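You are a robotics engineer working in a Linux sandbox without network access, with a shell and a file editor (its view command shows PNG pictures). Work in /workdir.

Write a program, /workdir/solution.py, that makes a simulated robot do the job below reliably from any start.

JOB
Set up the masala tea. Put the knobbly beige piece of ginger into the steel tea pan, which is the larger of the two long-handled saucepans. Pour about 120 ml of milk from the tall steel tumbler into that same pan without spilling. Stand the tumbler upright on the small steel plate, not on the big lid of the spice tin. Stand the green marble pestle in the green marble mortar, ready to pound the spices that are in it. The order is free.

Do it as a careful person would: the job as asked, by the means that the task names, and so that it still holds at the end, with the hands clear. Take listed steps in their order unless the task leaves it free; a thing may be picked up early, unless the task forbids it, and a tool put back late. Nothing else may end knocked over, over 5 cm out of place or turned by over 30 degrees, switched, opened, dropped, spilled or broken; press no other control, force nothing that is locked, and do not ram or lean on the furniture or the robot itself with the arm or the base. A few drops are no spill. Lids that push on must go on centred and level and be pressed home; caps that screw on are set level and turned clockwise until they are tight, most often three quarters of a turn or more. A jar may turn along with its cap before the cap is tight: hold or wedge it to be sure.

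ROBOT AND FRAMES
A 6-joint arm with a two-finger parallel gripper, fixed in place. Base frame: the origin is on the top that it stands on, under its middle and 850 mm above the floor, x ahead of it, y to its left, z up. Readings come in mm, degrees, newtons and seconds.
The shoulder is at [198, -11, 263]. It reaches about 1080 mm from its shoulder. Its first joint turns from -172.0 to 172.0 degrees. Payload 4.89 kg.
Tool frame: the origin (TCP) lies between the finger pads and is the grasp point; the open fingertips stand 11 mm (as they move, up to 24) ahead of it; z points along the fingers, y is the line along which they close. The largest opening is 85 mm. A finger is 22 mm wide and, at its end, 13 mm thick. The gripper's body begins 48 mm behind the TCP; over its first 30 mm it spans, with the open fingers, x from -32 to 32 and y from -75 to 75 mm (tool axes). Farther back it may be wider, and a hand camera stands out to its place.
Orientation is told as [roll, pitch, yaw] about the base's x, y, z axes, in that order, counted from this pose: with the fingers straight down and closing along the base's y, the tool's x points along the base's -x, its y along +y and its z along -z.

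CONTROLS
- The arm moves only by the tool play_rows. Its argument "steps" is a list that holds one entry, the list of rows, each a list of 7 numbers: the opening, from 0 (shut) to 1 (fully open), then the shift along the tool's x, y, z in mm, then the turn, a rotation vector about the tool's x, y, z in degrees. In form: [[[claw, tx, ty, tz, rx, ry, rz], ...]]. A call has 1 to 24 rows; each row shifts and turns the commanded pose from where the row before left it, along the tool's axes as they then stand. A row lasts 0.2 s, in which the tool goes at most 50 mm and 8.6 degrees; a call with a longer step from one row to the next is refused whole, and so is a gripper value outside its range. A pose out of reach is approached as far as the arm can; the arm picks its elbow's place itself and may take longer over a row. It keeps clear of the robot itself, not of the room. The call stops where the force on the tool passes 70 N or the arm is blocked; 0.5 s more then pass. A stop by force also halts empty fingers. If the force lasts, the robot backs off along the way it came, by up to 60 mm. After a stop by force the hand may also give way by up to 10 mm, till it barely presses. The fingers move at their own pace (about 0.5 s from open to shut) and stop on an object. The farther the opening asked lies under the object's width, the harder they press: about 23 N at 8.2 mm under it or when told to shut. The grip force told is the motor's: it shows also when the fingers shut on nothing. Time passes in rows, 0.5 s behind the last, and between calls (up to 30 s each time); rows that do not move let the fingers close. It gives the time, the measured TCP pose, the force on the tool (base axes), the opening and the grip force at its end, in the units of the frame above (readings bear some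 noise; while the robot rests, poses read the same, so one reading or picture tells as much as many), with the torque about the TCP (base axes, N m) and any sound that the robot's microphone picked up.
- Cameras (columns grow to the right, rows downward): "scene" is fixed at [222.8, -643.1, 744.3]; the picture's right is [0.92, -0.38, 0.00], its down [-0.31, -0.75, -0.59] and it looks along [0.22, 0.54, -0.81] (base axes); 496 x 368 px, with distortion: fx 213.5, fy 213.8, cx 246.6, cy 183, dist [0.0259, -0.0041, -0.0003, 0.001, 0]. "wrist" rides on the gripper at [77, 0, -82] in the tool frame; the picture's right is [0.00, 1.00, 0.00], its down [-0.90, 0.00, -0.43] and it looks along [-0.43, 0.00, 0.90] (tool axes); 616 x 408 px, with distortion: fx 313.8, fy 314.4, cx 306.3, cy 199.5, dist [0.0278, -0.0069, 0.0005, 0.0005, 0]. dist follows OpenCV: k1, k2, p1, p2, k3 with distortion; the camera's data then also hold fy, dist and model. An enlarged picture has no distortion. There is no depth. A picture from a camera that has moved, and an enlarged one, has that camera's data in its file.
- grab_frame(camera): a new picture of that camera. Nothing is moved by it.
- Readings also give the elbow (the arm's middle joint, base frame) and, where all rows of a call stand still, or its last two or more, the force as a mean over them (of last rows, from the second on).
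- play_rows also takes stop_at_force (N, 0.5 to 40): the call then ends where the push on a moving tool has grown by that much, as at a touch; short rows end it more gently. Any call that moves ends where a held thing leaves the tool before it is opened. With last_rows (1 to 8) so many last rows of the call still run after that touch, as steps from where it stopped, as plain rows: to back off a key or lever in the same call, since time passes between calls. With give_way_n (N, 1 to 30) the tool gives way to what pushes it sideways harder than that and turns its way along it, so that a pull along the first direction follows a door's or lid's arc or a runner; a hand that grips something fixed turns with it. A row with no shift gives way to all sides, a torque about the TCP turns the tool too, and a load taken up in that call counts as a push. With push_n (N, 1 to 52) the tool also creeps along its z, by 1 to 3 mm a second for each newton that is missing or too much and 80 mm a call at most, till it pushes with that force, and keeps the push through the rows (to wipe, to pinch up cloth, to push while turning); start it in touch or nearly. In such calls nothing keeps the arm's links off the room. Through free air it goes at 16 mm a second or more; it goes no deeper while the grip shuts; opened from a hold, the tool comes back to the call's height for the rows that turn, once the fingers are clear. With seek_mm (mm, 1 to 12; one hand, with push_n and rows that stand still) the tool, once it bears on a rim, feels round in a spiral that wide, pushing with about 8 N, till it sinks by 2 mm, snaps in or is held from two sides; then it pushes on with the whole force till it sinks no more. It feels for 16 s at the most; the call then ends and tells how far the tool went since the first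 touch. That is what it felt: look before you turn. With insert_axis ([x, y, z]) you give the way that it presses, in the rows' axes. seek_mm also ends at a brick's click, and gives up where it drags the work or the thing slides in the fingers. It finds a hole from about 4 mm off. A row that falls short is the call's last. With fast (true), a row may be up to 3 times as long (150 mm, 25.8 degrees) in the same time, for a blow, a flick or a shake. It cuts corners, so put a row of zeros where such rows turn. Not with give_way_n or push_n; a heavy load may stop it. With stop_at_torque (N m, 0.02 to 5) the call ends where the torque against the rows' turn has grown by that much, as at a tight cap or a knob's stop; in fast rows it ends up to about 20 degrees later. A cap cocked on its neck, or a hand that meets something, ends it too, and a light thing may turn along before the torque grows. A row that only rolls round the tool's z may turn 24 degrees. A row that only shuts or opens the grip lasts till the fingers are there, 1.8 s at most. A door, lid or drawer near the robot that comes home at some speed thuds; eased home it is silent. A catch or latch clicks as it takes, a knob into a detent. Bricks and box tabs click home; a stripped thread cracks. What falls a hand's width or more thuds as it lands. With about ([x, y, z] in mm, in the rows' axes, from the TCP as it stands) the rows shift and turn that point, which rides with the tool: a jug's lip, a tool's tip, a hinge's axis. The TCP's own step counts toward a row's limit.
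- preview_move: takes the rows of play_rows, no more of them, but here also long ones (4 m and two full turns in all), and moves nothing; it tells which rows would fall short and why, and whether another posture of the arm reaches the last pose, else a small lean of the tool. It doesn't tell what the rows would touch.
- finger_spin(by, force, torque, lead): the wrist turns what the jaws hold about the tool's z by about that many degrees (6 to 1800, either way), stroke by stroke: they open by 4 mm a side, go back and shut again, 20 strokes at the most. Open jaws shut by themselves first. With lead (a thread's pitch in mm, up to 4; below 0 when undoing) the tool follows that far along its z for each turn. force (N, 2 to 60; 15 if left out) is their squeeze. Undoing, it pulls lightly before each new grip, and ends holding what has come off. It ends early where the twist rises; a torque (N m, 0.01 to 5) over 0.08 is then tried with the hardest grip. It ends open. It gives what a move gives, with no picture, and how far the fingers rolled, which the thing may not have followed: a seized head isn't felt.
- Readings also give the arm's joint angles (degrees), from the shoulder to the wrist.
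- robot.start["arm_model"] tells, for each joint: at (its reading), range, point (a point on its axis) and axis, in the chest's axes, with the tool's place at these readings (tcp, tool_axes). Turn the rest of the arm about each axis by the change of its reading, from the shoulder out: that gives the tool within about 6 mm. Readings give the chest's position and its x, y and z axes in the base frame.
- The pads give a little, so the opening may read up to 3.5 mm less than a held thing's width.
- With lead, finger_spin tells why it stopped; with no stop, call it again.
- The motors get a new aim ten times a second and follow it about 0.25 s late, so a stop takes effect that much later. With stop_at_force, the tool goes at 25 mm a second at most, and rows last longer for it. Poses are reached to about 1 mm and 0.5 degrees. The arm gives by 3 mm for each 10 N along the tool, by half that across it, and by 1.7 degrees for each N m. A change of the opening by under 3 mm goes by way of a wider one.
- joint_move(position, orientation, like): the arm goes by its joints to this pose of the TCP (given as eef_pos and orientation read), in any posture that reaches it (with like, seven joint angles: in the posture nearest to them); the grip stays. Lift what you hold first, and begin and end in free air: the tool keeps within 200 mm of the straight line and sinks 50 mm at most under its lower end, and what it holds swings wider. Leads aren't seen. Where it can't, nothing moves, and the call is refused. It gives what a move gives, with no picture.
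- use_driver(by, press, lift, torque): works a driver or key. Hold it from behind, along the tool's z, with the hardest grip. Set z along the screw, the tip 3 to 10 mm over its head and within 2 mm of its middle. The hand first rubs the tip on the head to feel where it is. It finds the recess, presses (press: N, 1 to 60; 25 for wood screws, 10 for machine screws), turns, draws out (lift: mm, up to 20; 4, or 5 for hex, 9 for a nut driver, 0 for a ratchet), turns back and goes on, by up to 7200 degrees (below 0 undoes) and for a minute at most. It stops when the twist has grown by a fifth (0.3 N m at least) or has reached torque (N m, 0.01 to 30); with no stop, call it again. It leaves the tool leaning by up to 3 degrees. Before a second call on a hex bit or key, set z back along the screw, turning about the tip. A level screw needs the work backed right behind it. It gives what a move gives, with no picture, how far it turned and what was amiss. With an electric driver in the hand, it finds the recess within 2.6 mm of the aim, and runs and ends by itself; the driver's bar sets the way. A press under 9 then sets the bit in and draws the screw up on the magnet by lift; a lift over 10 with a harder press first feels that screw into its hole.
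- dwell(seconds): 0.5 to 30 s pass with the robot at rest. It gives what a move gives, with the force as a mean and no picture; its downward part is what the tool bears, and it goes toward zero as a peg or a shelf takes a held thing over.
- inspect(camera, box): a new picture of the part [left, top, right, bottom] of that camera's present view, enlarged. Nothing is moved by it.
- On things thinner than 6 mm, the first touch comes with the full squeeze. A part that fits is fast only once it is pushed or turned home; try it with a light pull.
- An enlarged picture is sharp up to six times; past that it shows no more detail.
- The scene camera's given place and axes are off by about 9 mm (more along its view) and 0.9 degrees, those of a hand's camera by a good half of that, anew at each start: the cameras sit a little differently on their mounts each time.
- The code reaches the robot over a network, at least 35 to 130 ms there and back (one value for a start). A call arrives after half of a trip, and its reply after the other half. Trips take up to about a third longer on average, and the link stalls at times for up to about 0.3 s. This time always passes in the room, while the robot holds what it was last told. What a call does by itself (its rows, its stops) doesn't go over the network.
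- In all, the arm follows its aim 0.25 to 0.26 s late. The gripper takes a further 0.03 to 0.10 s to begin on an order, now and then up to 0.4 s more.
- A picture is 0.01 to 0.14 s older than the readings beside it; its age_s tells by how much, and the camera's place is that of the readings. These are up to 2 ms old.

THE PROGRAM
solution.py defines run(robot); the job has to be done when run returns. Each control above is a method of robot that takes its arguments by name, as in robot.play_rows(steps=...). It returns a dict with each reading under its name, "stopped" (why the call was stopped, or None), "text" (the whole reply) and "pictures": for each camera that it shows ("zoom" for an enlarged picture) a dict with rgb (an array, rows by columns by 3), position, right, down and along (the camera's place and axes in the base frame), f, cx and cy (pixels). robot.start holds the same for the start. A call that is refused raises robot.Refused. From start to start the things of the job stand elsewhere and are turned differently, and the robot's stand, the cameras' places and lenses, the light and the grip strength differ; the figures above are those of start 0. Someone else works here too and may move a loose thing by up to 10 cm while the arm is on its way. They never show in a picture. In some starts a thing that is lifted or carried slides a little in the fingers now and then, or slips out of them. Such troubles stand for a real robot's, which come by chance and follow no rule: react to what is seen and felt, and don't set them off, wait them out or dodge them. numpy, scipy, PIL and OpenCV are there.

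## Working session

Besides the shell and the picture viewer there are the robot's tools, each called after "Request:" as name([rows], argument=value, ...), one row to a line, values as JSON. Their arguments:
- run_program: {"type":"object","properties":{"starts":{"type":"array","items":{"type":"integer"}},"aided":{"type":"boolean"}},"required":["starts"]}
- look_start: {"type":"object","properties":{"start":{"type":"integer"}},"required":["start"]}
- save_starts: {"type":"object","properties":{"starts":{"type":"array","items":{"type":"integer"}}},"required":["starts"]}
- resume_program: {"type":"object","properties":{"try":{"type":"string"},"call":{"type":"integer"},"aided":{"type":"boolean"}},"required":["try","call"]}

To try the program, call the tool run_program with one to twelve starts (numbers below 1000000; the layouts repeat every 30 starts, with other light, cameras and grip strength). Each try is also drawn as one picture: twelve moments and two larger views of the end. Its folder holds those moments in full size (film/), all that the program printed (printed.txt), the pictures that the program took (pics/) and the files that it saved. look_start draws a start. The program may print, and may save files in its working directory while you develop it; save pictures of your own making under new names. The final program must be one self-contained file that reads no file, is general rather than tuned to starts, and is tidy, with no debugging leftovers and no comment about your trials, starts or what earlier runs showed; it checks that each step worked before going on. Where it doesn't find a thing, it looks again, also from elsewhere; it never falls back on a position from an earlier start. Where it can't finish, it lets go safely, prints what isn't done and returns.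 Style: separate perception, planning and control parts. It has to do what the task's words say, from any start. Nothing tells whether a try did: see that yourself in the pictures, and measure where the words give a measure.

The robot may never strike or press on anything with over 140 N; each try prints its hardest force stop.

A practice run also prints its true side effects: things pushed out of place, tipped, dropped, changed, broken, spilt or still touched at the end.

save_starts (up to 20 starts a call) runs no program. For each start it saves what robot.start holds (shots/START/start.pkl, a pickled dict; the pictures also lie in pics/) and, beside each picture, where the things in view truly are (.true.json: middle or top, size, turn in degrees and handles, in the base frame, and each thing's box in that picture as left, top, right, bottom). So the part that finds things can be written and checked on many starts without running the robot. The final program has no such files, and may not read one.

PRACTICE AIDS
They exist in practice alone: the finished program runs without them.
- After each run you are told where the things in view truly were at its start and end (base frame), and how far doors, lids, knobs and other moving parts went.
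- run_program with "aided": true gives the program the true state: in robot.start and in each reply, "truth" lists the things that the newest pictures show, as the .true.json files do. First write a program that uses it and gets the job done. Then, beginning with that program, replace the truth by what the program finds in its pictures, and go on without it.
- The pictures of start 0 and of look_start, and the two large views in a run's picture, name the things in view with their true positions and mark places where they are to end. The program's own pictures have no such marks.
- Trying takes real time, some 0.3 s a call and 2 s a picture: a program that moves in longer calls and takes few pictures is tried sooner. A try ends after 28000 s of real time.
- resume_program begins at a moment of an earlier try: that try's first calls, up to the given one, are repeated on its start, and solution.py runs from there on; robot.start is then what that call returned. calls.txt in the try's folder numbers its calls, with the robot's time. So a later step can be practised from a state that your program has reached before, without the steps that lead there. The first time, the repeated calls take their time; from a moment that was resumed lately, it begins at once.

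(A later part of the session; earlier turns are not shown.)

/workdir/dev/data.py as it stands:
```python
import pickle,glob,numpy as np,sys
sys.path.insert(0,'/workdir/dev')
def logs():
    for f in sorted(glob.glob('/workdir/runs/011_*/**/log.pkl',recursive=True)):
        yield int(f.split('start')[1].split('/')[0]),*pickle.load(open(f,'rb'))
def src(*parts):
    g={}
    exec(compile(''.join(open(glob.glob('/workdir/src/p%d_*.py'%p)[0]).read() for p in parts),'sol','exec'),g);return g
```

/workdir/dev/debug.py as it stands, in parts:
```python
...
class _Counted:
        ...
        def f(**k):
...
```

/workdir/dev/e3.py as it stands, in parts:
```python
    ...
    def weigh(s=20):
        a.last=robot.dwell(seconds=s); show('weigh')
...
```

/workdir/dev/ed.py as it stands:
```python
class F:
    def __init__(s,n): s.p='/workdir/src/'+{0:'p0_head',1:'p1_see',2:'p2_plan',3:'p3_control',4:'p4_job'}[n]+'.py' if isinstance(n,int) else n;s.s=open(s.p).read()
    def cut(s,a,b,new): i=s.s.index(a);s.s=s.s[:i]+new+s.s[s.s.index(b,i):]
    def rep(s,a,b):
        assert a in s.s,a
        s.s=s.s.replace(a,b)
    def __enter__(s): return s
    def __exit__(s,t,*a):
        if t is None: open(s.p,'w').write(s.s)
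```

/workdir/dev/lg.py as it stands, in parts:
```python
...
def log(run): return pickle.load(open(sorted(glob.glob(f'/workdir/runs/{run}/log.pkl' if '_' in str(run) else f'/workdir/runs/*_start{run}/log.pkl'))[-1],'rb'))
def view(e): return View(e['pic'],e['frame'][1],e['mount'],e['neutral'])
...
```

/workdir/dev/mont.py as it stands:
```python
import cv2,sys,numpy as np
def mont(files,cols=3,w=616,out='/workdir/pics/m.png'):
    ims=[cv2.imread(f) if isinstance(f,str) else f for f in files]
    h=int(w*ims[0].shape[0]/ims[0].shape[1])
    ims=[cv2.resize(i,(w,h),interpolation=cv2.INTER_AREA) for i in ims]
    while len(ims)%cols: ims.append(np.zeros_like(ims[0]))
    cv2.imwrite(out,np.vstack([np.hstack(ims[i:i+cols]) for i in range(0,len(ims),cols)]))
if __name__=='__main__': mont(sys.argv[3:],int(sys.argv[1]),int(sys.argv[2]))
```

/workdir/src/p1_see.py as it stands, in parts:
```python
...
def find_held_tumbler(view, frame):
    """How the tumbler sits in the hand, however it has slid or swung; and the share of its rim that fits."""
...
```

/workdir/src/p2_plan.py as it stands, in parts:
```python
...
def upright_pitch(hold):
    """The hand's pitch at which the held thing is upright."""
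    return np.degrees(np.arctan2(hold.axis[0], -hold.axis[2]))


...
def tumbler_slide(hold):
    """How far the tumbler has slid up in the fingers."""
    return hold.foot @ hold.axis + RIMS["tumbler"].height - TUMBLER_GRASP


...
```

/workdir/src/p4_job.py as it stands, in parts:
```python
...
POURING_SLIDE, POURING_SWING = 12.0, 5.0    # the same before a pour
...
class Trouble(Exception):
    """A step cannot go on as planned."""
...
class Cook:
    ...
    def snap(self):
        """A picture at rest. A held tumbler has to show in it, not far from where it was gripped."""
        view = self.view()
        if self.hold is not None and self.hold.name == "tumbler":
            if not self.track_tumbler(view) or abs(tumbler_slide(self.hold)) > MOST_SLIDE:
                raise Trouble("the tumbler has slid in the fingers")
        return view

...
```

Request:
run_program(starts=[180,181,182,187,189,192])

```text
start 180: the program ran to its end; ended at 660 s after 242 calls; force stops 0; side effects: none; picture: runs/030_start180/film.png
truly, at the start (base frame, mm): ginger piece middle [544.0, -735.0, 7.0], turned 23.0 degrees; steel tea pan middle [772.0, -461.0, 176.0], turned 135.0 degrees; tall steel tumbler middle [355.0, -354.0, 53.0], turned -27.0 degrees; small steel plate middle [325.0, -156.0, 7.0], turned -30.0 degrees; marble pestle middle [458.0, -600.0, 15.0], turned -24.0 degrees; marble mortar middle [403.0, -486.0, 27.0], turned -45.0 degrees
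truly, at the end (base frame, mm): steel tea pan middle [772.0, -461.0, 176.0], turned 135.0 degrees; tall steel tumbler middle [326.0, -160.0, 57.0], turned 2.0 degrees; small steel plate middle [325.0, -156.0, 7.0], turned -30.0 degrees; marble pestle middle [401.0, -489.0, 68.0], turned 147.0 degrees; marble mortar middle [403.0, -486.0, 27.0], turned -45.0 degrees; clove middle [381.0, -505.0, 26.0], turned 38.0 degrees; clove middle [379.0, -487.0, 21.0], turned 104.0 degrees; clove middle [381.0, -480.0, 21.0], turned 147.0 degrees; clove middle [382.0, -473.0, 22.0], turned 13.0 degrees; left burner knob middle [692.0, -628.0, 56.0], turned to 0.0 degrees (shut 0.0, open 165.0); small steel cup middle [481.0, -276.0, 15.0], turned -45.0 degrees
truly, parts that move: left burner knob turns from 0 (shut) to 165 (open) degrees: 0 at the start, 0 to 0 on the way, 0 at the end; right burner knob turns from 0 (shut) to 165 (open) degrees: 0 at the start, 0 to 0 on the way, 0 at the end; left pantry cupboard door turns from 0 (shut) to 108 (open) degrees: 0 at the start, 0 to 0 on the way, 0 at the end
calls 242 pics 36 cpu 52 t 660.3

start 181: the program ran to its end; ended at 662 s after 258 calls; force stops 0; side effects: none; picture: runs/030_start181/film.png
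truly, at the start (base frame, mm): ginger piece middle [615.0, -776.0, 7.0], turned -55.0 degrees; steel tea pan middle [772.0, -461.0, 176.0], turned 135.0 degrees; tall steel tumbler middle [374.0, -342.0, 53.0], turned -118.0 degrees; small steel plate middle [417.0, -154.0, 7.0], turned -178.0 degrees; marble pestle middle [364.0, -537.0, 15.0], turned 163.0 degrees; marble mortar middle [474.0, -442.0, 27.0], turned -31.0 degrees
truly, at the end (base frame, mm): ginger piece middle [851.0, -521.0, 134.0], turned -135.0 degrees; steel tea pan middle [772.0, -461.0, 176.0], turned 135.0 degrees; tall steel tumbler middle [415.0, -156.0, 57.0], turned -101.0 degrees; small steel plate middle [417.0, -154.0, 7.0], turned -178.0 degrees; marble pestle middle [476.0, -448.0, 68.0], turned 140.0 degrees; marble mortar middle [474.0, -442.0, 27.0], turned -31.0 degrees; clove middle [453.0, -460.0, 25.0], turned 53.0 degrees; clove middle [454.0, -445.0, 21.0], turned 87.0 degrees; clove middle [457.0, -437.0, 20.0], turned 114.0 degrees; cardamom pod middle [460.0, -429.0, 21.0], turned 166.0 degrees; left burner knob middle [692.0, -628.0, 56.0], turned to 0.0 degrees (shut 0.0, open 165.0); small steel cup middle [481.0, -276.0, 15.0], turned -45.0 degrees; left pan support middle [830.0, -515.0, 103.0], turned -47.0 degrees
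truly, parts that move: left burner knob turns from 0 (shut) to 165 (open) degrees: 0 at the start, 0 to 0 on the way, 0 at the end; right burner knob turns from 0 (shut) to 165 (open) degrees: 0 at the start, 0 to 0 on the way, 0 at the end; left pantry cupboard door turns from 0 (shut) to 108 (open) degrees: 0 at the start, 0 to 0 on the way, 0 at the end
calls 258 pics 38 cpu 50 t 662.4

start 182: the program ran to its end; ended at 945 s after 310 calls; force stops 0; side effects: none; picture: runs/030_start182/film.png
truly, at the start (base frame, mm): ginger piece middle [492.0, -609.0, 7.0], turned -59.0 degrees; steel tea pan middle [772.0, -461.0, 176.0], turned 135.0 degrees; tall steel tumbler middle [207.0, -289.0, 53.0], turned -143.0 degrees; small steel plate middle [443.0, -141.0, 7.0], turned -139.0 degrees; marble pestle middle [513.0, -456.0, 15.0], turned -125.0 degrees; marble mortar middle [438.0, -382.0, 27.0], turned 141.0 degrees
truly, at the end (base frame, mm): steel tea pan middle [772.0, -461.0, 176.0], turned 135.0 degrees; tall steel tumbler middle [441.0, -145.0, 57.0], turned 164.0 degrees; small steel plate middle [443.0, -141.0, 7.0], turned -139.0 degrees; marble pestle middle [437.0, -377.0, 68.0], turned 162.0 degrees; marble mortar middle [438.0, -382.0, 27.0], turned 141.0 degrees; cardamom pod middle [448.0, -396.0, 20.0], turned -17.0 degrees; clove middle [453.0, -388.0, 19.0], turned -67.0 degrees; clove middle [455.0, -381.0, 20.0], turned -71.0 degrees; cardamom pod middle [429.0, -397.0, 20.0], turned 112.0 degrees; rice grain middle [548.0, -393.0, 1.0], turned 171.0 degrees; clove middle [413.0, -385.0, 22.0], turned -67.0 degrees; small steel cup middle [481.0, -276.0, 15.0], turned -45.0 degrees; peppercorn middle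 [482.0, -270.0, 6.0], turned -16.0 degrees; peppercorn middle [485.0, -263.0, 6.0], turned -41.0 degrees; peppercorn middle [475.0, -264.0, 6.0], turned 113.0 degrees; left pan support middle [830.0, -515.0, 103.0], turned -47.0 degrees
truly, parts that move: left burner knob turns from 0 (shut) to 165 (open) degrees: 0 at the start, 0 to 0 on the way, 0 at the end; right burner knob turns from 0 (shut) to 165 (open) degrees: 0 at the start, 0 to 0 on the way, 0 at the end; left pantry cupboard door turns from 0 (shut) to 108 (open) degrees: 0 at the start, 0 to 0 on the way, 0 at the end
calls 310 pics 45 cpu 59 t 944.5

start 187: the program ran to its end; ended at 668 s after 256 calls; force stops 0; side effects: none; picture: runs/030_start187/film.png
truly, at the start (base frame, mm): ginger piece middle [463.0, -644.0, 7.0], turned 80.0 degrees; steel tea pan middle [772.0, -461.0, 176.0], turned 135.0 degrees; tall steel tumbler middle [366.0, -345.0, 53.0], turned -179.0 degrees; small steel plate middle [306.0, -118.0, 7.0], turned 178.0 degrees; marble pestle middle [562.0, -513.0, 15.0], turned -89.0 degrees; marble mortar middle [497.0, -493.0, 27.0], turned -45.0 degrees
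truly, at the end (base frame, mm): steel tea pan middle [772.0, -461.0, 176.0], turned 135.0 degrees; tall steel tumbler middle [306.0, -122.0, 57.0], turned -135.0 degrees; small steel plate middle [306.0, -118.0, 7.0], turned 178.0 degrees; marble pestle middle [495.0, -502.0, 68.0], turned -41.0 degrees; marble mortar middle [496.0, -493.0, 27.0], turned -46.0 degrees; clove middle [502.0, -518.0, 22.0], turned 20.0 degrees; clove middle [472.0, -489.0, 22.0], turned 82.0 degrees; clove middle [487.0, -482.0, 19.0], turned 136.0 degrees; clove middle [522.0, -495.0, 22.0], turned 105.0 degrees; cardamom pod middle [490.0, -477.0, 20.0], turned 149.0 degrees; left burner knob middle [692.0, -628.0, 56.0], turned to 0.0 degrees (shut 0.0, open 165.0); small steel cup middle [481.0, -276.0, 15.0], turned -45.0 degrees; left pan support middle [830.0, -515.0, 103.0], turned -47.0 degrees
truly, parts that move: left burner knob turns from 0 (shut) to 165 (open) degrees: 0 at the start, 0 to 0 on the way, 0 at the end; right burner knob turns from 0 (shut) to 165 (open) degrees: 0 at the start, 0 to 0 on the way, 0 at the end; left pantry cupboard door turns from 0 (shut) to 108 (open) degrees: 0 at the start, 0 to 0 on the way, 0 at the end
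calls 256 pics 37 cpu 49 t 668.2

start 189: the program ran to its end; ended at 678 s after 249 calls; force stops 0; side effects: none; picture: runs/030_start189/film.png
truly, at the start (base frame, mm): ginger piece middle [469.0, -398.0, 7.0], turned 176.0 degrees; steel tea pan middle [737.0, -425.0, 176.0], turned 135.0 degrees; tall steel tumbler middle [262.0, -318.0, 53.0], turned -160.0 degrees; small steel plate middle [343.0, -104.0, 7.0], turned 62.0 degrees; marble pestle middle [463.0, -574.0, 15.0], turned -70.0 degrees; marble mortar middle [380.0, -447.0, 27.0], turned -45.0 degrees
truly, at the end (base frame, mm): steel tea pan middle [737.0, -425.0, 176.0], turned 135.0 degrees; tall steel tumbler middle [341.0, -108.0, 57.0], turned -148.0 degrees; small steel plate middle [343.0, -104.0, 7.0], turned 62.0 degrees; marble pestle middle [382.0, -451.0, 68.0], turned 143.0 degrees; marble mortar middle [380.0, -447.0, 27.0], turned -45.0 degrees; clove middle [359.0, -447.0, 21.0], turned 104.0 degrees; clove middle [364.0, -443.0, 20.0], turned 141.0 degrees; clove middle [359.0, -435.0, 22.0], turned 49.0 degrees; cardamom pod middle [370.0, -433.0, 20.0], turned 155.0 degrees; left burner knob middle [657.0, -593.0, 56.0], turned to 0.0 degrees (shut 0.0, open 165.0); small steel cup middle [446.0, -240.0, 15.0], turned -45.0 degrees
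truly, parts that move: left burner knob turns from 0 (shut) to 165 (open) degrees: 0 at the start, 0 to 0 on the way, 0 at the end; right burner knob turns from 0 (shut) to 165 (open) degrees: 0 at the start, 0 to 0 on the way, 0 at the end
calls 249 pics 36 cpu 48 t 677.5

start 192: the program ran to its end; ended at 704 s after 268 calls; force stops 0; side effects: none; picture: runs/030_start192/film.png
truly, at the start (base frame, mm): ginger piece middle [1056.0, -35.0, 7.0], turned -60.0 degrees; steel tea pan middle [872.0, 220.0, 176.0], turned 180.0 degrees; tall steel tumbler middle [354.0, 35.0, 53.0], turned 106.0 degrees; small steel plate middle [342.0, 174.0, 7.0], turned -14.0 degrees; marble pestle middle [740.0, -129.0, 15.0], turned 22.0 degrees; marble mortar middle [682.0, 6.0, 27.0], turned 143.0 degrees
truly, at the end (base frame, mm): steel tea pan middle [872.0, 220.0, 176.0], turned -180.0 degrees; tall steel tumbler middle [344.0, 171.0, 57.0], turned 142.0 degrees; small steel plate middle [342.0, 174.0, 7.0], turned -14.0 degrees; marble pestle middle [681.0, 10.0, 68.0], turned 141.0 degrees; marble mortar middle [682.0, 6.0, 27.0], turned 143.0 degrees; left burner knob middle [933.0, 45.0, 56.0], turned to 0.0 degrees (shut 0.0, open 165.0); small steel cup middle [535.0, 145.0, 15.0], turned 0.0 degrees; left pan support middle [951.0, 223.0, 103.0], turned -2.0 degrees
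truly, parts that move: left burner knob turns from 0 (shut) to 165 (open) degrees: 0 at the start, 0 to 0 on the way, 0 at the end; right burner knob turns from 0 (shut) to 165 (open) degrees: 0 at the start, 0 to 0 on the way, 0 at the end; left pantry cupboard door turns from 0 (shut) to 108 (open) degrees: 0 at the start, 0 to 0 on the way, 0 at the end
calls 268 pics 38 cpu 59 t 704.3
```

```bash
cd /workdir; cat > dev/sm.sh <<'EOF'
for d in runs/$1_start*; do echo "== $d $(grep -v '^calls' $d/printed.txt)"; grep -E "TROUBLE|pour_once|STOP|SOUND|REFUSED|ginger_in_pan|on_plate|pestle_stands|clear_floor|find_pods|plan_shove" $d/dbg.txt | cut -c1-170 | sed 's/^\[[0-9]*\] //' | tr '\n' '|' ; echo; done
EOF
sh dev/sm.sh 030; grep -E "rub|touch_down" runs/030_start182/dbg.txt | awk '{printf "%s %s | ", $2,$3}'
```

```text
== runs/030_start180 
ginger_in_pan True|pour_once extra 0.0 poured 120 left 77|tumbler_on_plate True|find_pods 85|clear_floor yaw 258 17.88|clear_floor yaw 258 17.23|pestle_stands True|
== runs/030_start181 
plan_shove ginger 3 [ 630.6 -799.2   29.   125.5  -30. ] [ 563.2 -704.8   29.   125.5  -30. ]|plan_shove ginger 3 [ 630.6 -799.2   29.   125.5  -30. ] [ 563.2 -704.8   29.   125.5  -30. ]|ginger_in_pan True|pour_once extra 0.0 poured 120 left 82|tumbler_on_plate True|find_pods 103|clear_floor yaw 270 17.00|pestle_stands True|
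== runs/030_start182 
ginger_in_pan True|TROUBLE in snap the tumbler has slid in the fingers [ 621.5 -423.1  335.6  -23.7   52.1] 75.3 None|TROUBLE in move the hand was stopped [ 208.4 -302.8  118.1  108.    79.9] 74.9 stopped in row 2: the force on the tool changed by as much as was asked; the commande|pour_once extra 0.0 poured 121 left 78|tumbler_on_plate True|find_pods -88|clear_floor yaw 270 20.86|clear_floor yaw 270 17.20|pestle_stands True|
== runs/030_start187 
ginger_in_pan True|pour_once extra 0.0 poured 122 left 74|tumbler_on_plate True|find_pods 87|clear_floor yaw 90 19.76|clear_floor yaw 90 17.43|pestle_stands True|
== runs/030_start189 
ginger_in_pan True|pour_once extra 0.0 poured 122 left 76|tumbler_on_plate True|find_pods 88|clear_floor yaw 252 17.90|clear_floor yaw 252 17.42|pestle_stands True|
== runs/030_start192 
plan_shove ginger 2 [1080.3  -30.1   28.3 -167.1  -38. ] [ 967.3  -56.1   28.3 -167.1  -38. ]|plan_shove ginger 2 [1080.3  -30.1   28.3 -167.1  -38. ] [ 967.3  -56.1   28.3 -167.1  -38. ]|ginger_in_pan True|pour_once extra 0.0 poured 124 left 75|tumbler_on_plate True|find_pods -82|clear_floor yaw 276 20.08|clear_floor yaw 276 17.38|pestle_stands True|
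touch_down 4.02 | touch_down 56.06 | touch_down 21.46 | rub 21.36 | rub 20.96 | rub 21.06 | rub 20.86 | touch_down 54.28 | touch_down 20.70 | rub 18.60 | rub 17.00 | rub 17.20 | 
```

View /workdir/runs/030_start180/film.png

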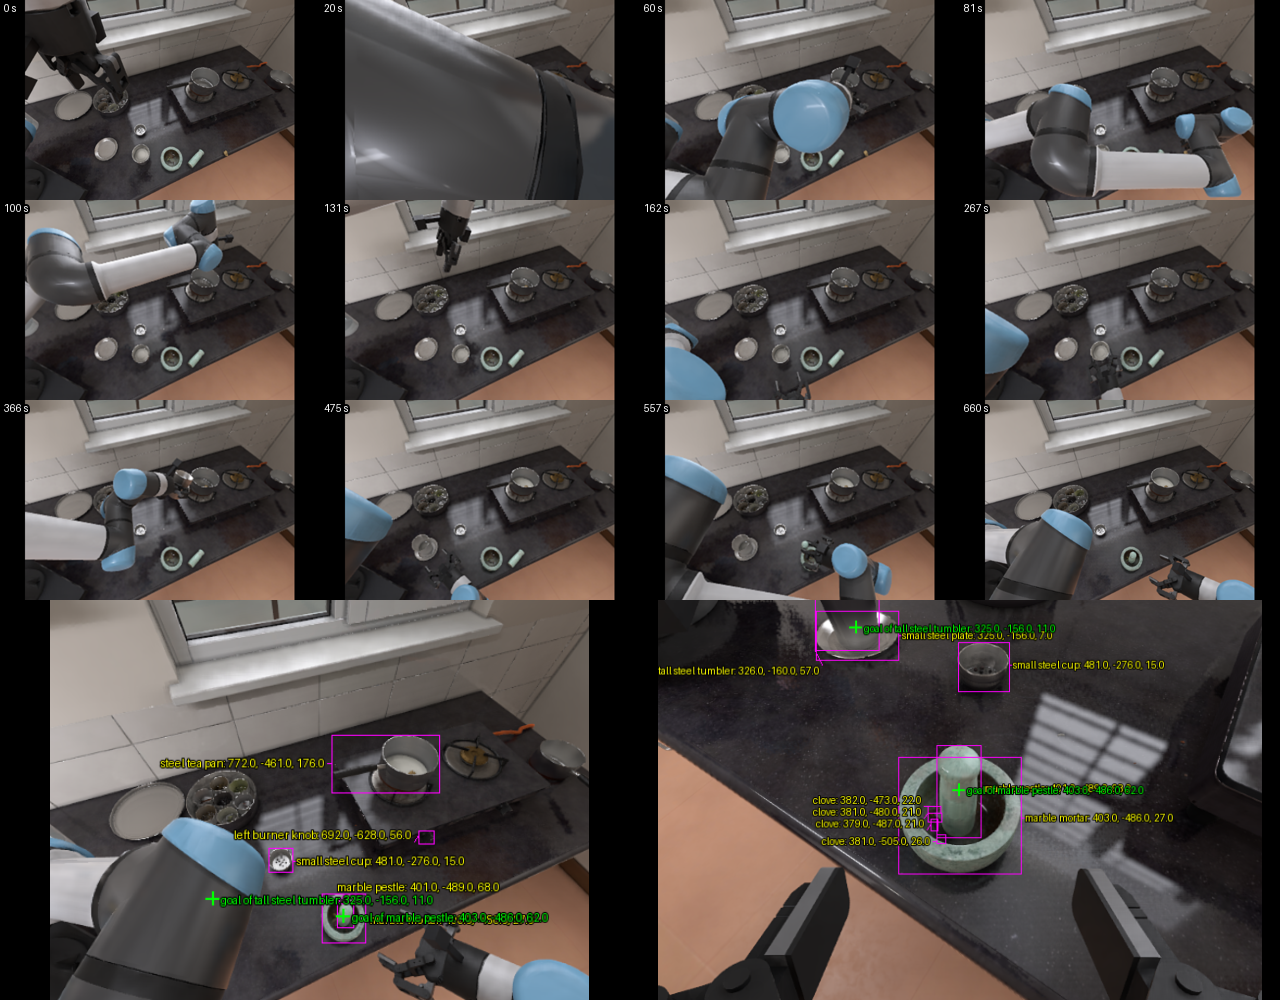

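```bash
cd /workdir; grep -n -B12 -A14 "TROUBLE in move" runs/030_start182/dbg.txt | cut -c1-260; python3 dev/lg.py 030_start182:17 18 19 20
```

```text
16-[105] take tumbler [ 209.2 -297.1   56.5  108.    80. ] w71.2 hold foot[-55.4  -0.4  14.8] up80.2
17-   dwell [   2.    -1.  -279.1]
18-   dwell [  -4.    0. -287.]
19-[107] weigh 283.0 [108.   80.1]
20-[109] find_held_tumbler hold foot[-72.2  -0.   20.2] up79.9 0.93 pic18 w71.2
21-   dwell [   1.     2.  -282.1]
22-   dwell [   0.    -4.9 -281.1]
23-[115] weigh 281.6 [-23.7  52.1]
24-[117] find_held_tumbler hold foot[-33.8  -0.   32.3] up58.3 0.30 pic19 w75.3
25-[117] TROUBLE in snap the tumbler has slid in the fingers [ 621.5 -423.1  335.6  -23.7   52.1] 75.3 None
26-[122] miss [4.5 0.2] [ 208.  -303.1  118.2  108.    79.9]
27-[124] find_held_tumbler hold foot[-44.8  -0.   48.2] up53.0 0.26 pic20 w74.9
28:[126] TROUBLE in move the hand was stopped [ 208.4 -302.8  118.1  108.    79.9] 74.9 stopped in row 2: the force on the tool changed by as much as was asked; the commanded pose now lies on the row's line, as far along as the tool got
29-[134] miss [2.7 0.1] [ 548.  -242.8  451.6  155.3   25.5]
30-[139] miss [2.6 0.3] [ 356.8 -483.4  453.6   65.5   25.5]
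31-[150] survey dir-44.8 -148 h135 mortar [ 437.8 -382.2]; pan [ 825.8 -516.3]; tin [585.7 -22. ]; tumbler [ 190.9 -277.8]; plate [ 441.7 -142.7]; cup [ 480.  -276.6]; pestle [ 512.1 -457.3] -125
32-[154] confirm tumbler True [ 191.1 -278.   104.5] az0 el90 pic25
33-   dwell [ 0.  1. -2.]
34-   dwell [-2.  3.  1.]
35-[158] weigh 0.5 [114.1  79.8]
36-[160] confirm tumbler True [ 192.2 -279.5  104.5] az0 el90 pic26
37-[166] take tumbler [ 194.2 -284.1   56.5  114.    80. ] w69.2 hold foot[-54.8   0.4  14.9] up79.8
38-   dwell [   1.     4.  -282.1]
39-   dwell [   0.   -1. -286.]
40-[168] weigh 284.0 [114.1  80.2]
41-[170] find_held_tumbler hold foot[-55.7  -0.   18.6] up79.2 0.97 pic27 w69.2
42-[174] miss [2.7 0.2] [ 613.8 -419.2  319.5  -23.8   51.2]
```

View /workdir/pics/m.png

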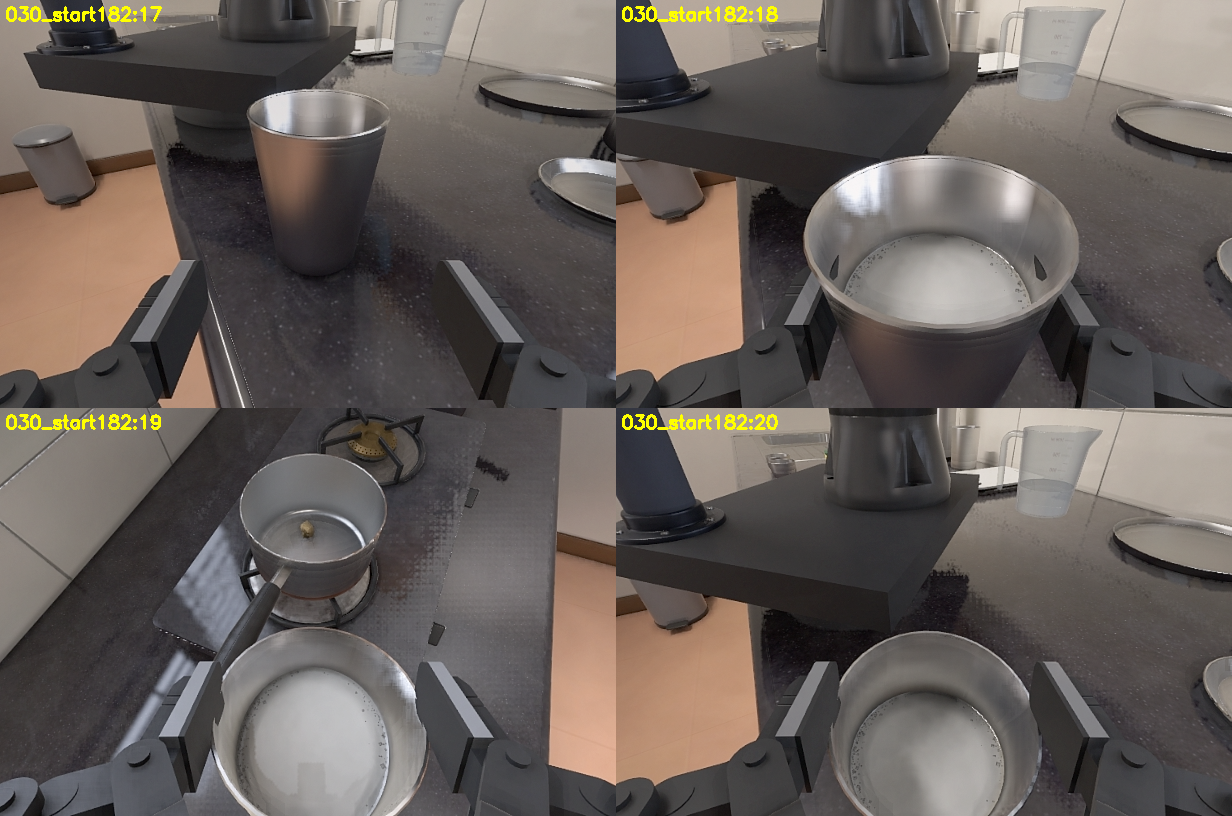

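```bash
cd /workdir/dev; cat > e42.py <<'EOF'
from ed import F
with F(1) as f:
    f.rep("np.arange(4.5, 80.0, 1.5),","np.arange(-12.0, 76.0, 1.5),")
with F(4) as f:
    f.rep('''        swing = upright_pitch(self.hold) - self.taken_from[1][-1, 4]
        if abs(swing) > POURING_SWING or abs(tumbler_slide(self.hold)) > POURING_SLIDE:
            raise Trouble("the tumbler has shifted in the fingers")
''','''        self.check_pouring_grip()
''')
    f.rep('''    def tilt(self, spot, yaw, first, last):''','''    def check_pouring_grip(self):
        swing = upright_pitch(self.hold) - self.taken_from[1][-1, 4]
        if abs(swing) > POURING_SWING or abs(tumbler_slide(self.hold)) > POURING_SLIDE:
            raise Trouble("the tumbler has shifted in the fingers")

    def tilt(self, spot, yaw, first, last):''')
    f.rep('''        load = self.arm.weigh()
        self.snap()
        milk.held.append(load)
''','''        self.snap()
        self.check_pouring_grip()
        milk.held.append(self.arm.weigh())
''')
EOF
python3 e42.py; cd ..; export OMP_NUM_THREADS=1; cat > /tmp/th.py <<'EOF'
import sys,time;sys.path.insert(0,'/workdir/dev')
from lg import *
for r,I in (('030_start182',(18,19,20,27)),('024_start157',(18,19)),('024_start150',(155,156,157))):
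    L=log(r)
    for i in I:
        e=L[i];t=time.time();h,s=find_held_tumbler(view(e),e['frame']);print(r,i,h.foot+104.5*h.axis,f'slide {tumbler_slide(h):.1f} {upright_pitch(h):.1f} {s:.2f} w{e["width"]} {time.time()-t:.1f}')
EOF
python3 /tmp/th.py; cat dev/x_slip.py; cat runs/025_start157/printed.txt runs/026_start157/printed.txt; head -50 runs/026_start157/dbg.txt; grep -E "take tumbler|TROUBLE|find_held|weigh|SOUND" runs/024_start157/dbg.txt | cut -c1-150
```

```text
030_start182 18 [30.7  0.   1.9] slide -18.1 79.9 0.93 w71.2 0.4
030_start182 19 [-9.3  0.   8. ] slide -59.7 67.2 0.73 w75.3 0.5
030_start182 20 [-11.1   0.    8.2] slide -61.4 67.5 0.76 w74.9 0.5
030_start182 27 [47.   0.  -0.9] slide -1.7 79.2 0.97 w69.2 0.3
024_start157 18 [11.9  0.   0.3] slide -36.3 80.9 0.96 w74.9 0.4
024_start157 19 [11.7  0.   0.5] slide -36.5 80.8 0.94 w74.9 0.3
024_start150 155 [35.2  0.   0.2] slide -13.4 79.8 0.91 w70.7 0.5
024_start150 156 [9.  0.  3.7] slide -39.8 80.5 0.81 w75.2 0.5
024_start150 157 [9.5 0.  3.7] slide -39.2 80.3 0.91 w75.2 0.5

def _th(c,tag,say=True):
    r=c.robot.r.grab_frame(camera='wrist');T=r.get('truth') or []
    T=T['things'] if isinstance(T,dict) else T
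    P,A=c.arm.frame;o='';C=None
    for x in T:
        if x['name']=='tall steel tumbler': C=np.array(x['centre']);o=f"mid {A.T@(C-P)} tilt {x.get('tilt')}"
    if say: _p(tag,'t',c.arm.reading['t'],c.arm.pose[2:],o,'w',c.arm.width,'N',c.arm.reading['gripper_force'])
    return C
def _run(robot):
    c=Cook(robot);a=c.arm
    far=make_pose((618.9,-421.7,330.),-23.7,FARPITCH);takes=0;trips=0
    while trips<TRIPS:
        C=_th(c,'see');g=make_pose(at_height(C,104.5-DEPTH)-AHEAD*heading(42.),42.,PITCH)
        a.line(backed_off(g,70));a.line(g,8.);a.settle(g);a.grip(60,gently=True);a.grip(0.);w0=a.width
        m0=a.frame[1].T@(_th(c,'TAKE')-a.frame[0])
        home=shifted(g,45*UP);a.line(home,8.);_th(c,'lift')
        up=make_pose(at_height(home,250),*home[3:])
        route=np.vstack([straight(home,up)[:-1],sweep(up,far)])
        while trips<TRIPS:
            trips+=1
            for r in (route,route[::-1]):
                for part in (r[:len(r)//2+1],r[len(r)//2:]):
                    a.follow(part,26.);C=_th(c,f'trip{trips}')
                    if a.width<10: return
            m=a.frame[1].T@(C-a.frame[0])
            if np.linalg.norm(m-m0)>10: break
        a.line(shifted(g,-15*UP),1.5,stop_at_force=2.5);a.grip(85,gently=True);a.line(backed_off(g,70))
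calls 4 pics 0 cpu 0 t 512.7
calls 81 pics 0 cpu 2 t 626.7
see t 431.6 [85.7 42.3 80. ] mid [-14.1   3.9 108.6] tilt 0 w 85.4 N 0.1
TAKE t 440.9 [54.  41.9 80. ] mid [-0.1  0.1  5. ] tilt 0 w 69.1 N 26.5
lift t 443.2 [98.6 41.9 80. ] mid [-0.8  0.   4.7] tilt 0 w 69.1 N 26.3
trip1 t 446.1 [254.2  37.5  77.8] mid [-32.6  -1.1   6.5] tilt 5 w 73.7 N 30.3
trip1 t 450.4 [330.2 -23.7  52.2] mid [-28.6  -0.4   7.5] tilt 30 w 72.5 N 28.4
trip1 t 454.8 [253.4  39.7  78.9] mid [-21.8  -0.4  10.2] tilt 0 w 71.7 N 30.5
trip1 t 457.2 [100.9  41.7  79.9] mid [-21.5  -0.3  10. ] tilt 1 w 71.7 N 30.4
see t 466.7 [67.1 41.7 79.8] mid [-0.5  0.6 76.8] tilt 0 w 85.1 N 0.0
TAKE t 476.0 [54.9 42.2 79.7] mid [-1.   0.2  5.4] tilt 0 w 67.6 N 30.3
lift t 478.1 [99.5 42.3 79.7] mid [-1.5 -0.4  5.6] tilt 0 w 67.6 N 29.8
trip2 t 481.5 [256.5  37.7  78. ] mid [-1.3 -0.6  5.8] tilt 2 w 67.6 N 29.9
trip2 t 487.0 [329.8 -23.5  52. ] mid [-1.8 -0.2  5.5] tilt 28 w 67.6 N 30.4
trip2 t 491.3 [253.8  39.8  78.9] mid [-1.7 -0.7  6.1] tilt 1 w 67.8 N 30.5
trip2 t 493.6 [99.9 42.1 79.9] mid [-1.9  0.5  5.6] tilt 0 w 67.8 N 30.3
trip3 t 495.9 [257.   37.9  78.1] mid [-1.8 -0.7  6. ] tilt 2 w 67.8 N 30.7
trip3 t 500.2 [329.7 -23.4  51.8] mid [-1.6 -0.3  5.5] tilt 28 w 67.8 N 30.5
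trip3 t 504.6 [253.   39.8  79. ] mid [-1.9  0.   6.2] tilt 1 w 67.8 N 30.4
trip3 t 506.9 [100.2  42.   79.9] mid [-2.2  0.1  6.1] tilt 0 w 67.8 N 30.6
trip4 t 509.2 [255.8  37.8  78.1] mid [-1.6 -0.5  5.9] tilt 2 w 67.8 N 30.9
trip4 t 513.7 [329.6 -23.6  52.2] mid [-2.7  0.6  5.7] tilt 28 w 67.8 N 30.5
trip4 t 519.1 [254.   40.1  78.8] mid [-2.9  0.1  6.1] tilt 1 w 67.8 N 30.7
trip4 t 522.5 [97.6 42.2 79.9] mid [-2.6 -0.2  5.9] tilt 1 w 67.8 N 30.8
trip5 t 525.9 [257.4  37.7  78.1] mid [-2.1  0.1  6.4] tilt 2 w 67.8 N 30.5
trip5 t 531.3 [329.8 -23.8  51.9] mid [-2.8 -0.1  5.8] tilt 28 w 67.8 N 30.9
[44] miss [5.2 0.3] [ 365.9 -363.2  252.5   39.8   78.8]
trip5 t 536.7 [252.5  39.8  78.8] mid [-3.4  0.2  6. ] tilt 1 w 67.8 N 30.8
[46] miss [3.2 0.4] [ 358.7 -351.3  100.2   42.1   79.7]
trip5 t 540.1 [100.2  42.1  79.7] mid [-3.2  0.4  6.1] tilt 1 w 67.8 N 30.8
trip6 t 542.4 [255.4  38.   77.9] mid [-3.2 -0.5  6.3] tilt 2 w 67.8 N 31.1
trip6 t 546.8 [329.3 -23.6  52. ] mid [-3.3  0.6  6.1] tilt 28 w 67.8 N 30.7
trip6 t 552.2 [254.6  40.   79. ] mid [-3.5 -0.4  5.9] tilt 1 w 67.8 N 31.0
trip6 t 554.5 [98.6 42.  79.7] mid [-3.5  0.6  6.3] tilt 1 w 67.8 N 30.8
trip7 t 557.0 [254.5  37.8  78. ] mid [-3.3 -0.3  6.3] tilt 2 w 67.8 N 30.6
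[54] miss [3.2 0.1] [ 618.8 -421.6  326.8  -23.7   52. ]
trip7 t 562.4 [326.8 -23.7  52. ] mid [0.5 0.1 6.9] tilt 28 w 67.7 N 29.4
[56] miss [3.6 0.2] [ 367.6 -358.2  256.3   40.    78.9]
trip7 t 567.9 [256.3  40.   78.9] mid [ 6.1 -0.5  6.4] tilt 1 w 66.4 N 26.3
trip7 t 571.8 [98.2 42.1 79.6] mid [11.   0.   5.8] tilt 1 w 65.6 N 29.9
see t 586.1 [66.9 42.1 79.7] mid [-0.3 -2.2 76.2] tilt 0 w 85.3 N 0.1
TAKE t 593.9 [54.5 42.2 79.8] mid [-0.5  0.5  5.4] tilt 0 w 67.7 N 29.9
lift t 596.2 [99.6 42.1 79.7] mid [-0.6 -0.1  5.4] tilt 0 w 67.7 N 30.2
trip8 t 598.5 [256.6  38.   78. ] mid [-0.5 -0.2  5.2] tilt 2 w 67.7 N 29.3
[72] miss [3.  0.4] [ 621.5 -420.8  328.7  -23.5   51.7]
trip8 t 603.9 [328.7 -23.5  51.7] mid [3.2 0.3 6.7] tilt 27 w 67.1 N 27.7
[74] miss [3.5 0.4] [ 366.1 -357.9  255.6   39.8   78.8]
trip8 t 609.4 [255.6  39.8  78.8] mid [ 8.7 -0.   6.1] tilt 1 w 66.1 N 25.1
trip8 t 612.8 [98.2 42.3 79.9] mid [ 9.1 -0.1  6.7] tilt 2 w 66.1 N 25.0
[100] weigh -1.5 [48.3 79.7]
[110] take tumbler [ 361.8 -349.    68.5   48.    80. ] w74.9 hold foot[-65.9  -0.1  16.8] up79.7
[112] weigh 285.5 [48.2 79.6]
[114] find_held_tumbler hold foot[-83.1  -0.   25.1] up75.0 0.48 pic18 w74.9
[114] TROUBLE in snap the tumbler has slid in the fingers [ 363.2 -348.8   94.2   48.1   79.6] 74.9 None
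[119] find_held_tumbler hold foot[-75.9  -0.   35.2] up68.6 0.50 pic19 w74.9
[157] weigh 2.5 [42.  79.7]
[166] take tumbler [ 354.5 -352.2   68.5   42.    80. ] w71.4 hold foot[-65.9  -0.2  17.5] up79.7
[168] weigh 284.0 [42.4 79.7]
[170] find_held_tumbler hold foot[-66.   -0.   18.8] up79.4 0.94 pic26 w71.4
[175] weigh 279.6 [-23.7  51.4]
[177] find_held_tumbler hold foot[-46.3   0.   31.8] up59.5 0.34 pic27 w75.0
[177] TROUBLE in snap the tumbler has slid in the fingers [ 618.9 -421.7  327.   -23.7   51.4] 75.0 stopped in row 10: the force on the tool changed b
[181] TROUBLE in check_grip the tumbler is not in the hand [ 436.7 -389.7  186.3   20.6   69.8] 0.1 stopped in row 15: the held thing left the tool; t
[210] weigh -2.5 [24. 80.]
[219] take tumbler [ 455.6 -419.1   68.5   24.    80. ] w71.3 hold foot[-67.    0.1  17. ] up80.0
[221] weigh 273.2 [24.  79.9]
[223] find_held_tumbler hold foot[-67.1  -0.   18.2] up79.7 1.00 pic34 w71.3
[228] weigh 272.2 [-23.9  51.9]
[230] find_held_tumbler hold foot[-67.5   0.   18.8] up78.9 0.81 pic35 w71.3
[234] find_held_tumbler hold foot[-67.7   0.   18.5] up79.1 0.88 pic36 w71.3
[242] weigh 219.2 [-24.1  51.6]
[246] weigh 217.2 [-24.2  51.2]
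[248] find_held_tumbler hold foot[-64.1   0.   29.5] up71.0 0.91 pic37 w70.7
[248] TROUBLE in pour_once the tumbler has swung in the fingers [ 621.3 -422.8  329.1  -24.2   51.2] 70.7 stopped in row 15: the held thing left the t
[254] find_held_tumbler hold foot[-63.5  -0.   31.9] up70.0 0.98 pic38 w70.7
[290] weigh 1.5 [47.7 80. ]
[299] take tumbler [ 453.  -420.    68.5   48.    80. ] w72.0 hold foot[-66.5  -0.7  16.9] up80.0
[301] weigh 216.7 [47.8 80.1]
[303] find_held_tumbler hold foot[-66.4  -0.   18.6] up79.7 0.92 pic45 w72.0
[308] weigh 215.7 [-23.9  51.8]
[310] find_held_tumbler hold foot[-67.2   0.   19.2] up78.9 0.81 pic46 w72.0
[314] find_held_tumbler hold foot[-67.4   0.   19.9] up78.8 0.83 pic47 w72.0
[323] weigh 160.8 [-23.9  51.4]
[328] find_held_tumbler hold foot[-66.5  -0.   22.6] up77.3 0.81 pic48 w72.0
[332] find_held_tumbler hold foot[-65.9  -0.   22.2] up77.6 0.88 pic49 w72.0
```

```bash
cd /workdir; export OMP_NUM_THREADS=1; sed -i "s/for r,I in .*/for r,I in (('024_start157',(27,)),):/" /tmp/th.py; python3 /tmp/th.py; grep -E "find_held|confirm (pan|plate)" runs/030_start180/dbg.txt runs/030_start192/dbg.txt| cut -c1-150; python3 dev/lg.py 030_start180:19 21 030_start192:21 23
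```

```text
024_start157 27 [-3.   0.   8.3] slide -54.3 64.4 0.72 w75.0 0.4
runs/030_start180/dbg.txt:[31] confirm pan True [ 828.  -516.6  209. ] az0 el90 pic6
runs/030_start180/dbg.txt:[52] confirm pan True [ 828.  -516.4  209. ] az0 el90 pic9
runs/030_start180/dbg.txt:[63] confirm pan True [ 828.2 -516.4  209. ] az0 el90 pic10
runs/030_start180/dbg.txt:[106] find_held_tumbler hold foot[-55.4   0.   15.9] up79.9 0.95 pic18 w69.6
runs/030_start180/dbg.txt:[112] find_held_tumbler hold foot[-55.1   0.   16.2] up79.3 0.94 pic19 w69.6
runs/030_start180/dbg.txt:[112] confirm pan True [ 827.5 -516.   209. ] az0 el90 pic19
runs/030_start180/dbg.txt:[116] find_held_tumbler hold foot[-55.2  -0.   16.4] up79.2 0.96 pic20 w69.6
runs/030_start180/dbg.txt:[128] find_held_tumbler hold foot[-55.5   0.   17.4] up78.5 0.81 pic21 w69.5
runs/030_start180/dbg.txt:[128] confirm plate True [ 325.7 -158.3   12.5] az0 el90 pic21
runs/030_start180/dbg.txt:[132] find_held_tumbler hold foot[-55.4   0.   17.6] up78.5 0.86 pic22 w69.4
runs/030_start180/dbg.txt:[146] confirm plate True [ 326.3 -156.2   12.5] az0 el90 pic24
runs/030_start192/dbg.txt:[31] confirm pan True [949.7 219.5 209. ] az0 el90 pic6
runs/030_start192/dbg.txt:[75] confirm pan True [949.6 219.2 209. ] az0 el90 pic11
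runs/030_start192/dbg.txt:[86] confirm pan True [949.7 219.3 209. ] az0 el90 pic12
runs/030_start192/dbg.txt:[130] find_held_tumbler hold foot[-54.3  -0.   15.4] up80.1 0.86 pic20 w70.1
runs/030_start192/dbg.txt:[137] find_held_tumbler hold foot[-54.8   0.   16.1] up79.3 0.93 pic21 w70.1
runs/030_start192/dbg.txt:[137] confirm pan True [949.2 219.4 209. ] az0 el90 pic21
runs/030_start192/dbg.txt:[141] find_held_tumbler hold foot[-54.5   0.   16.2] up79.1 0.97 pic22 w70.1
runs/030_start192/dbg.txt:[154] find_held_tumbler hold foot[-54.6  -0.   17.6] up78.5 0.65 pic23 w70.1
runs/030_start192/dbg.txt:[154] confirm plate True [341.8 172.   12.5] az0 el90 pic23
runs/030_start192/dbg.txt:[158] find_held_tumbler hold foot[-54.2  -0.   17.4] up78.5 0.88 pic24 w70.1
runs/030_start192/dbg.txt:[171] confirm plate True [341.6 173.3  12.5] az0 el90 pic26
```

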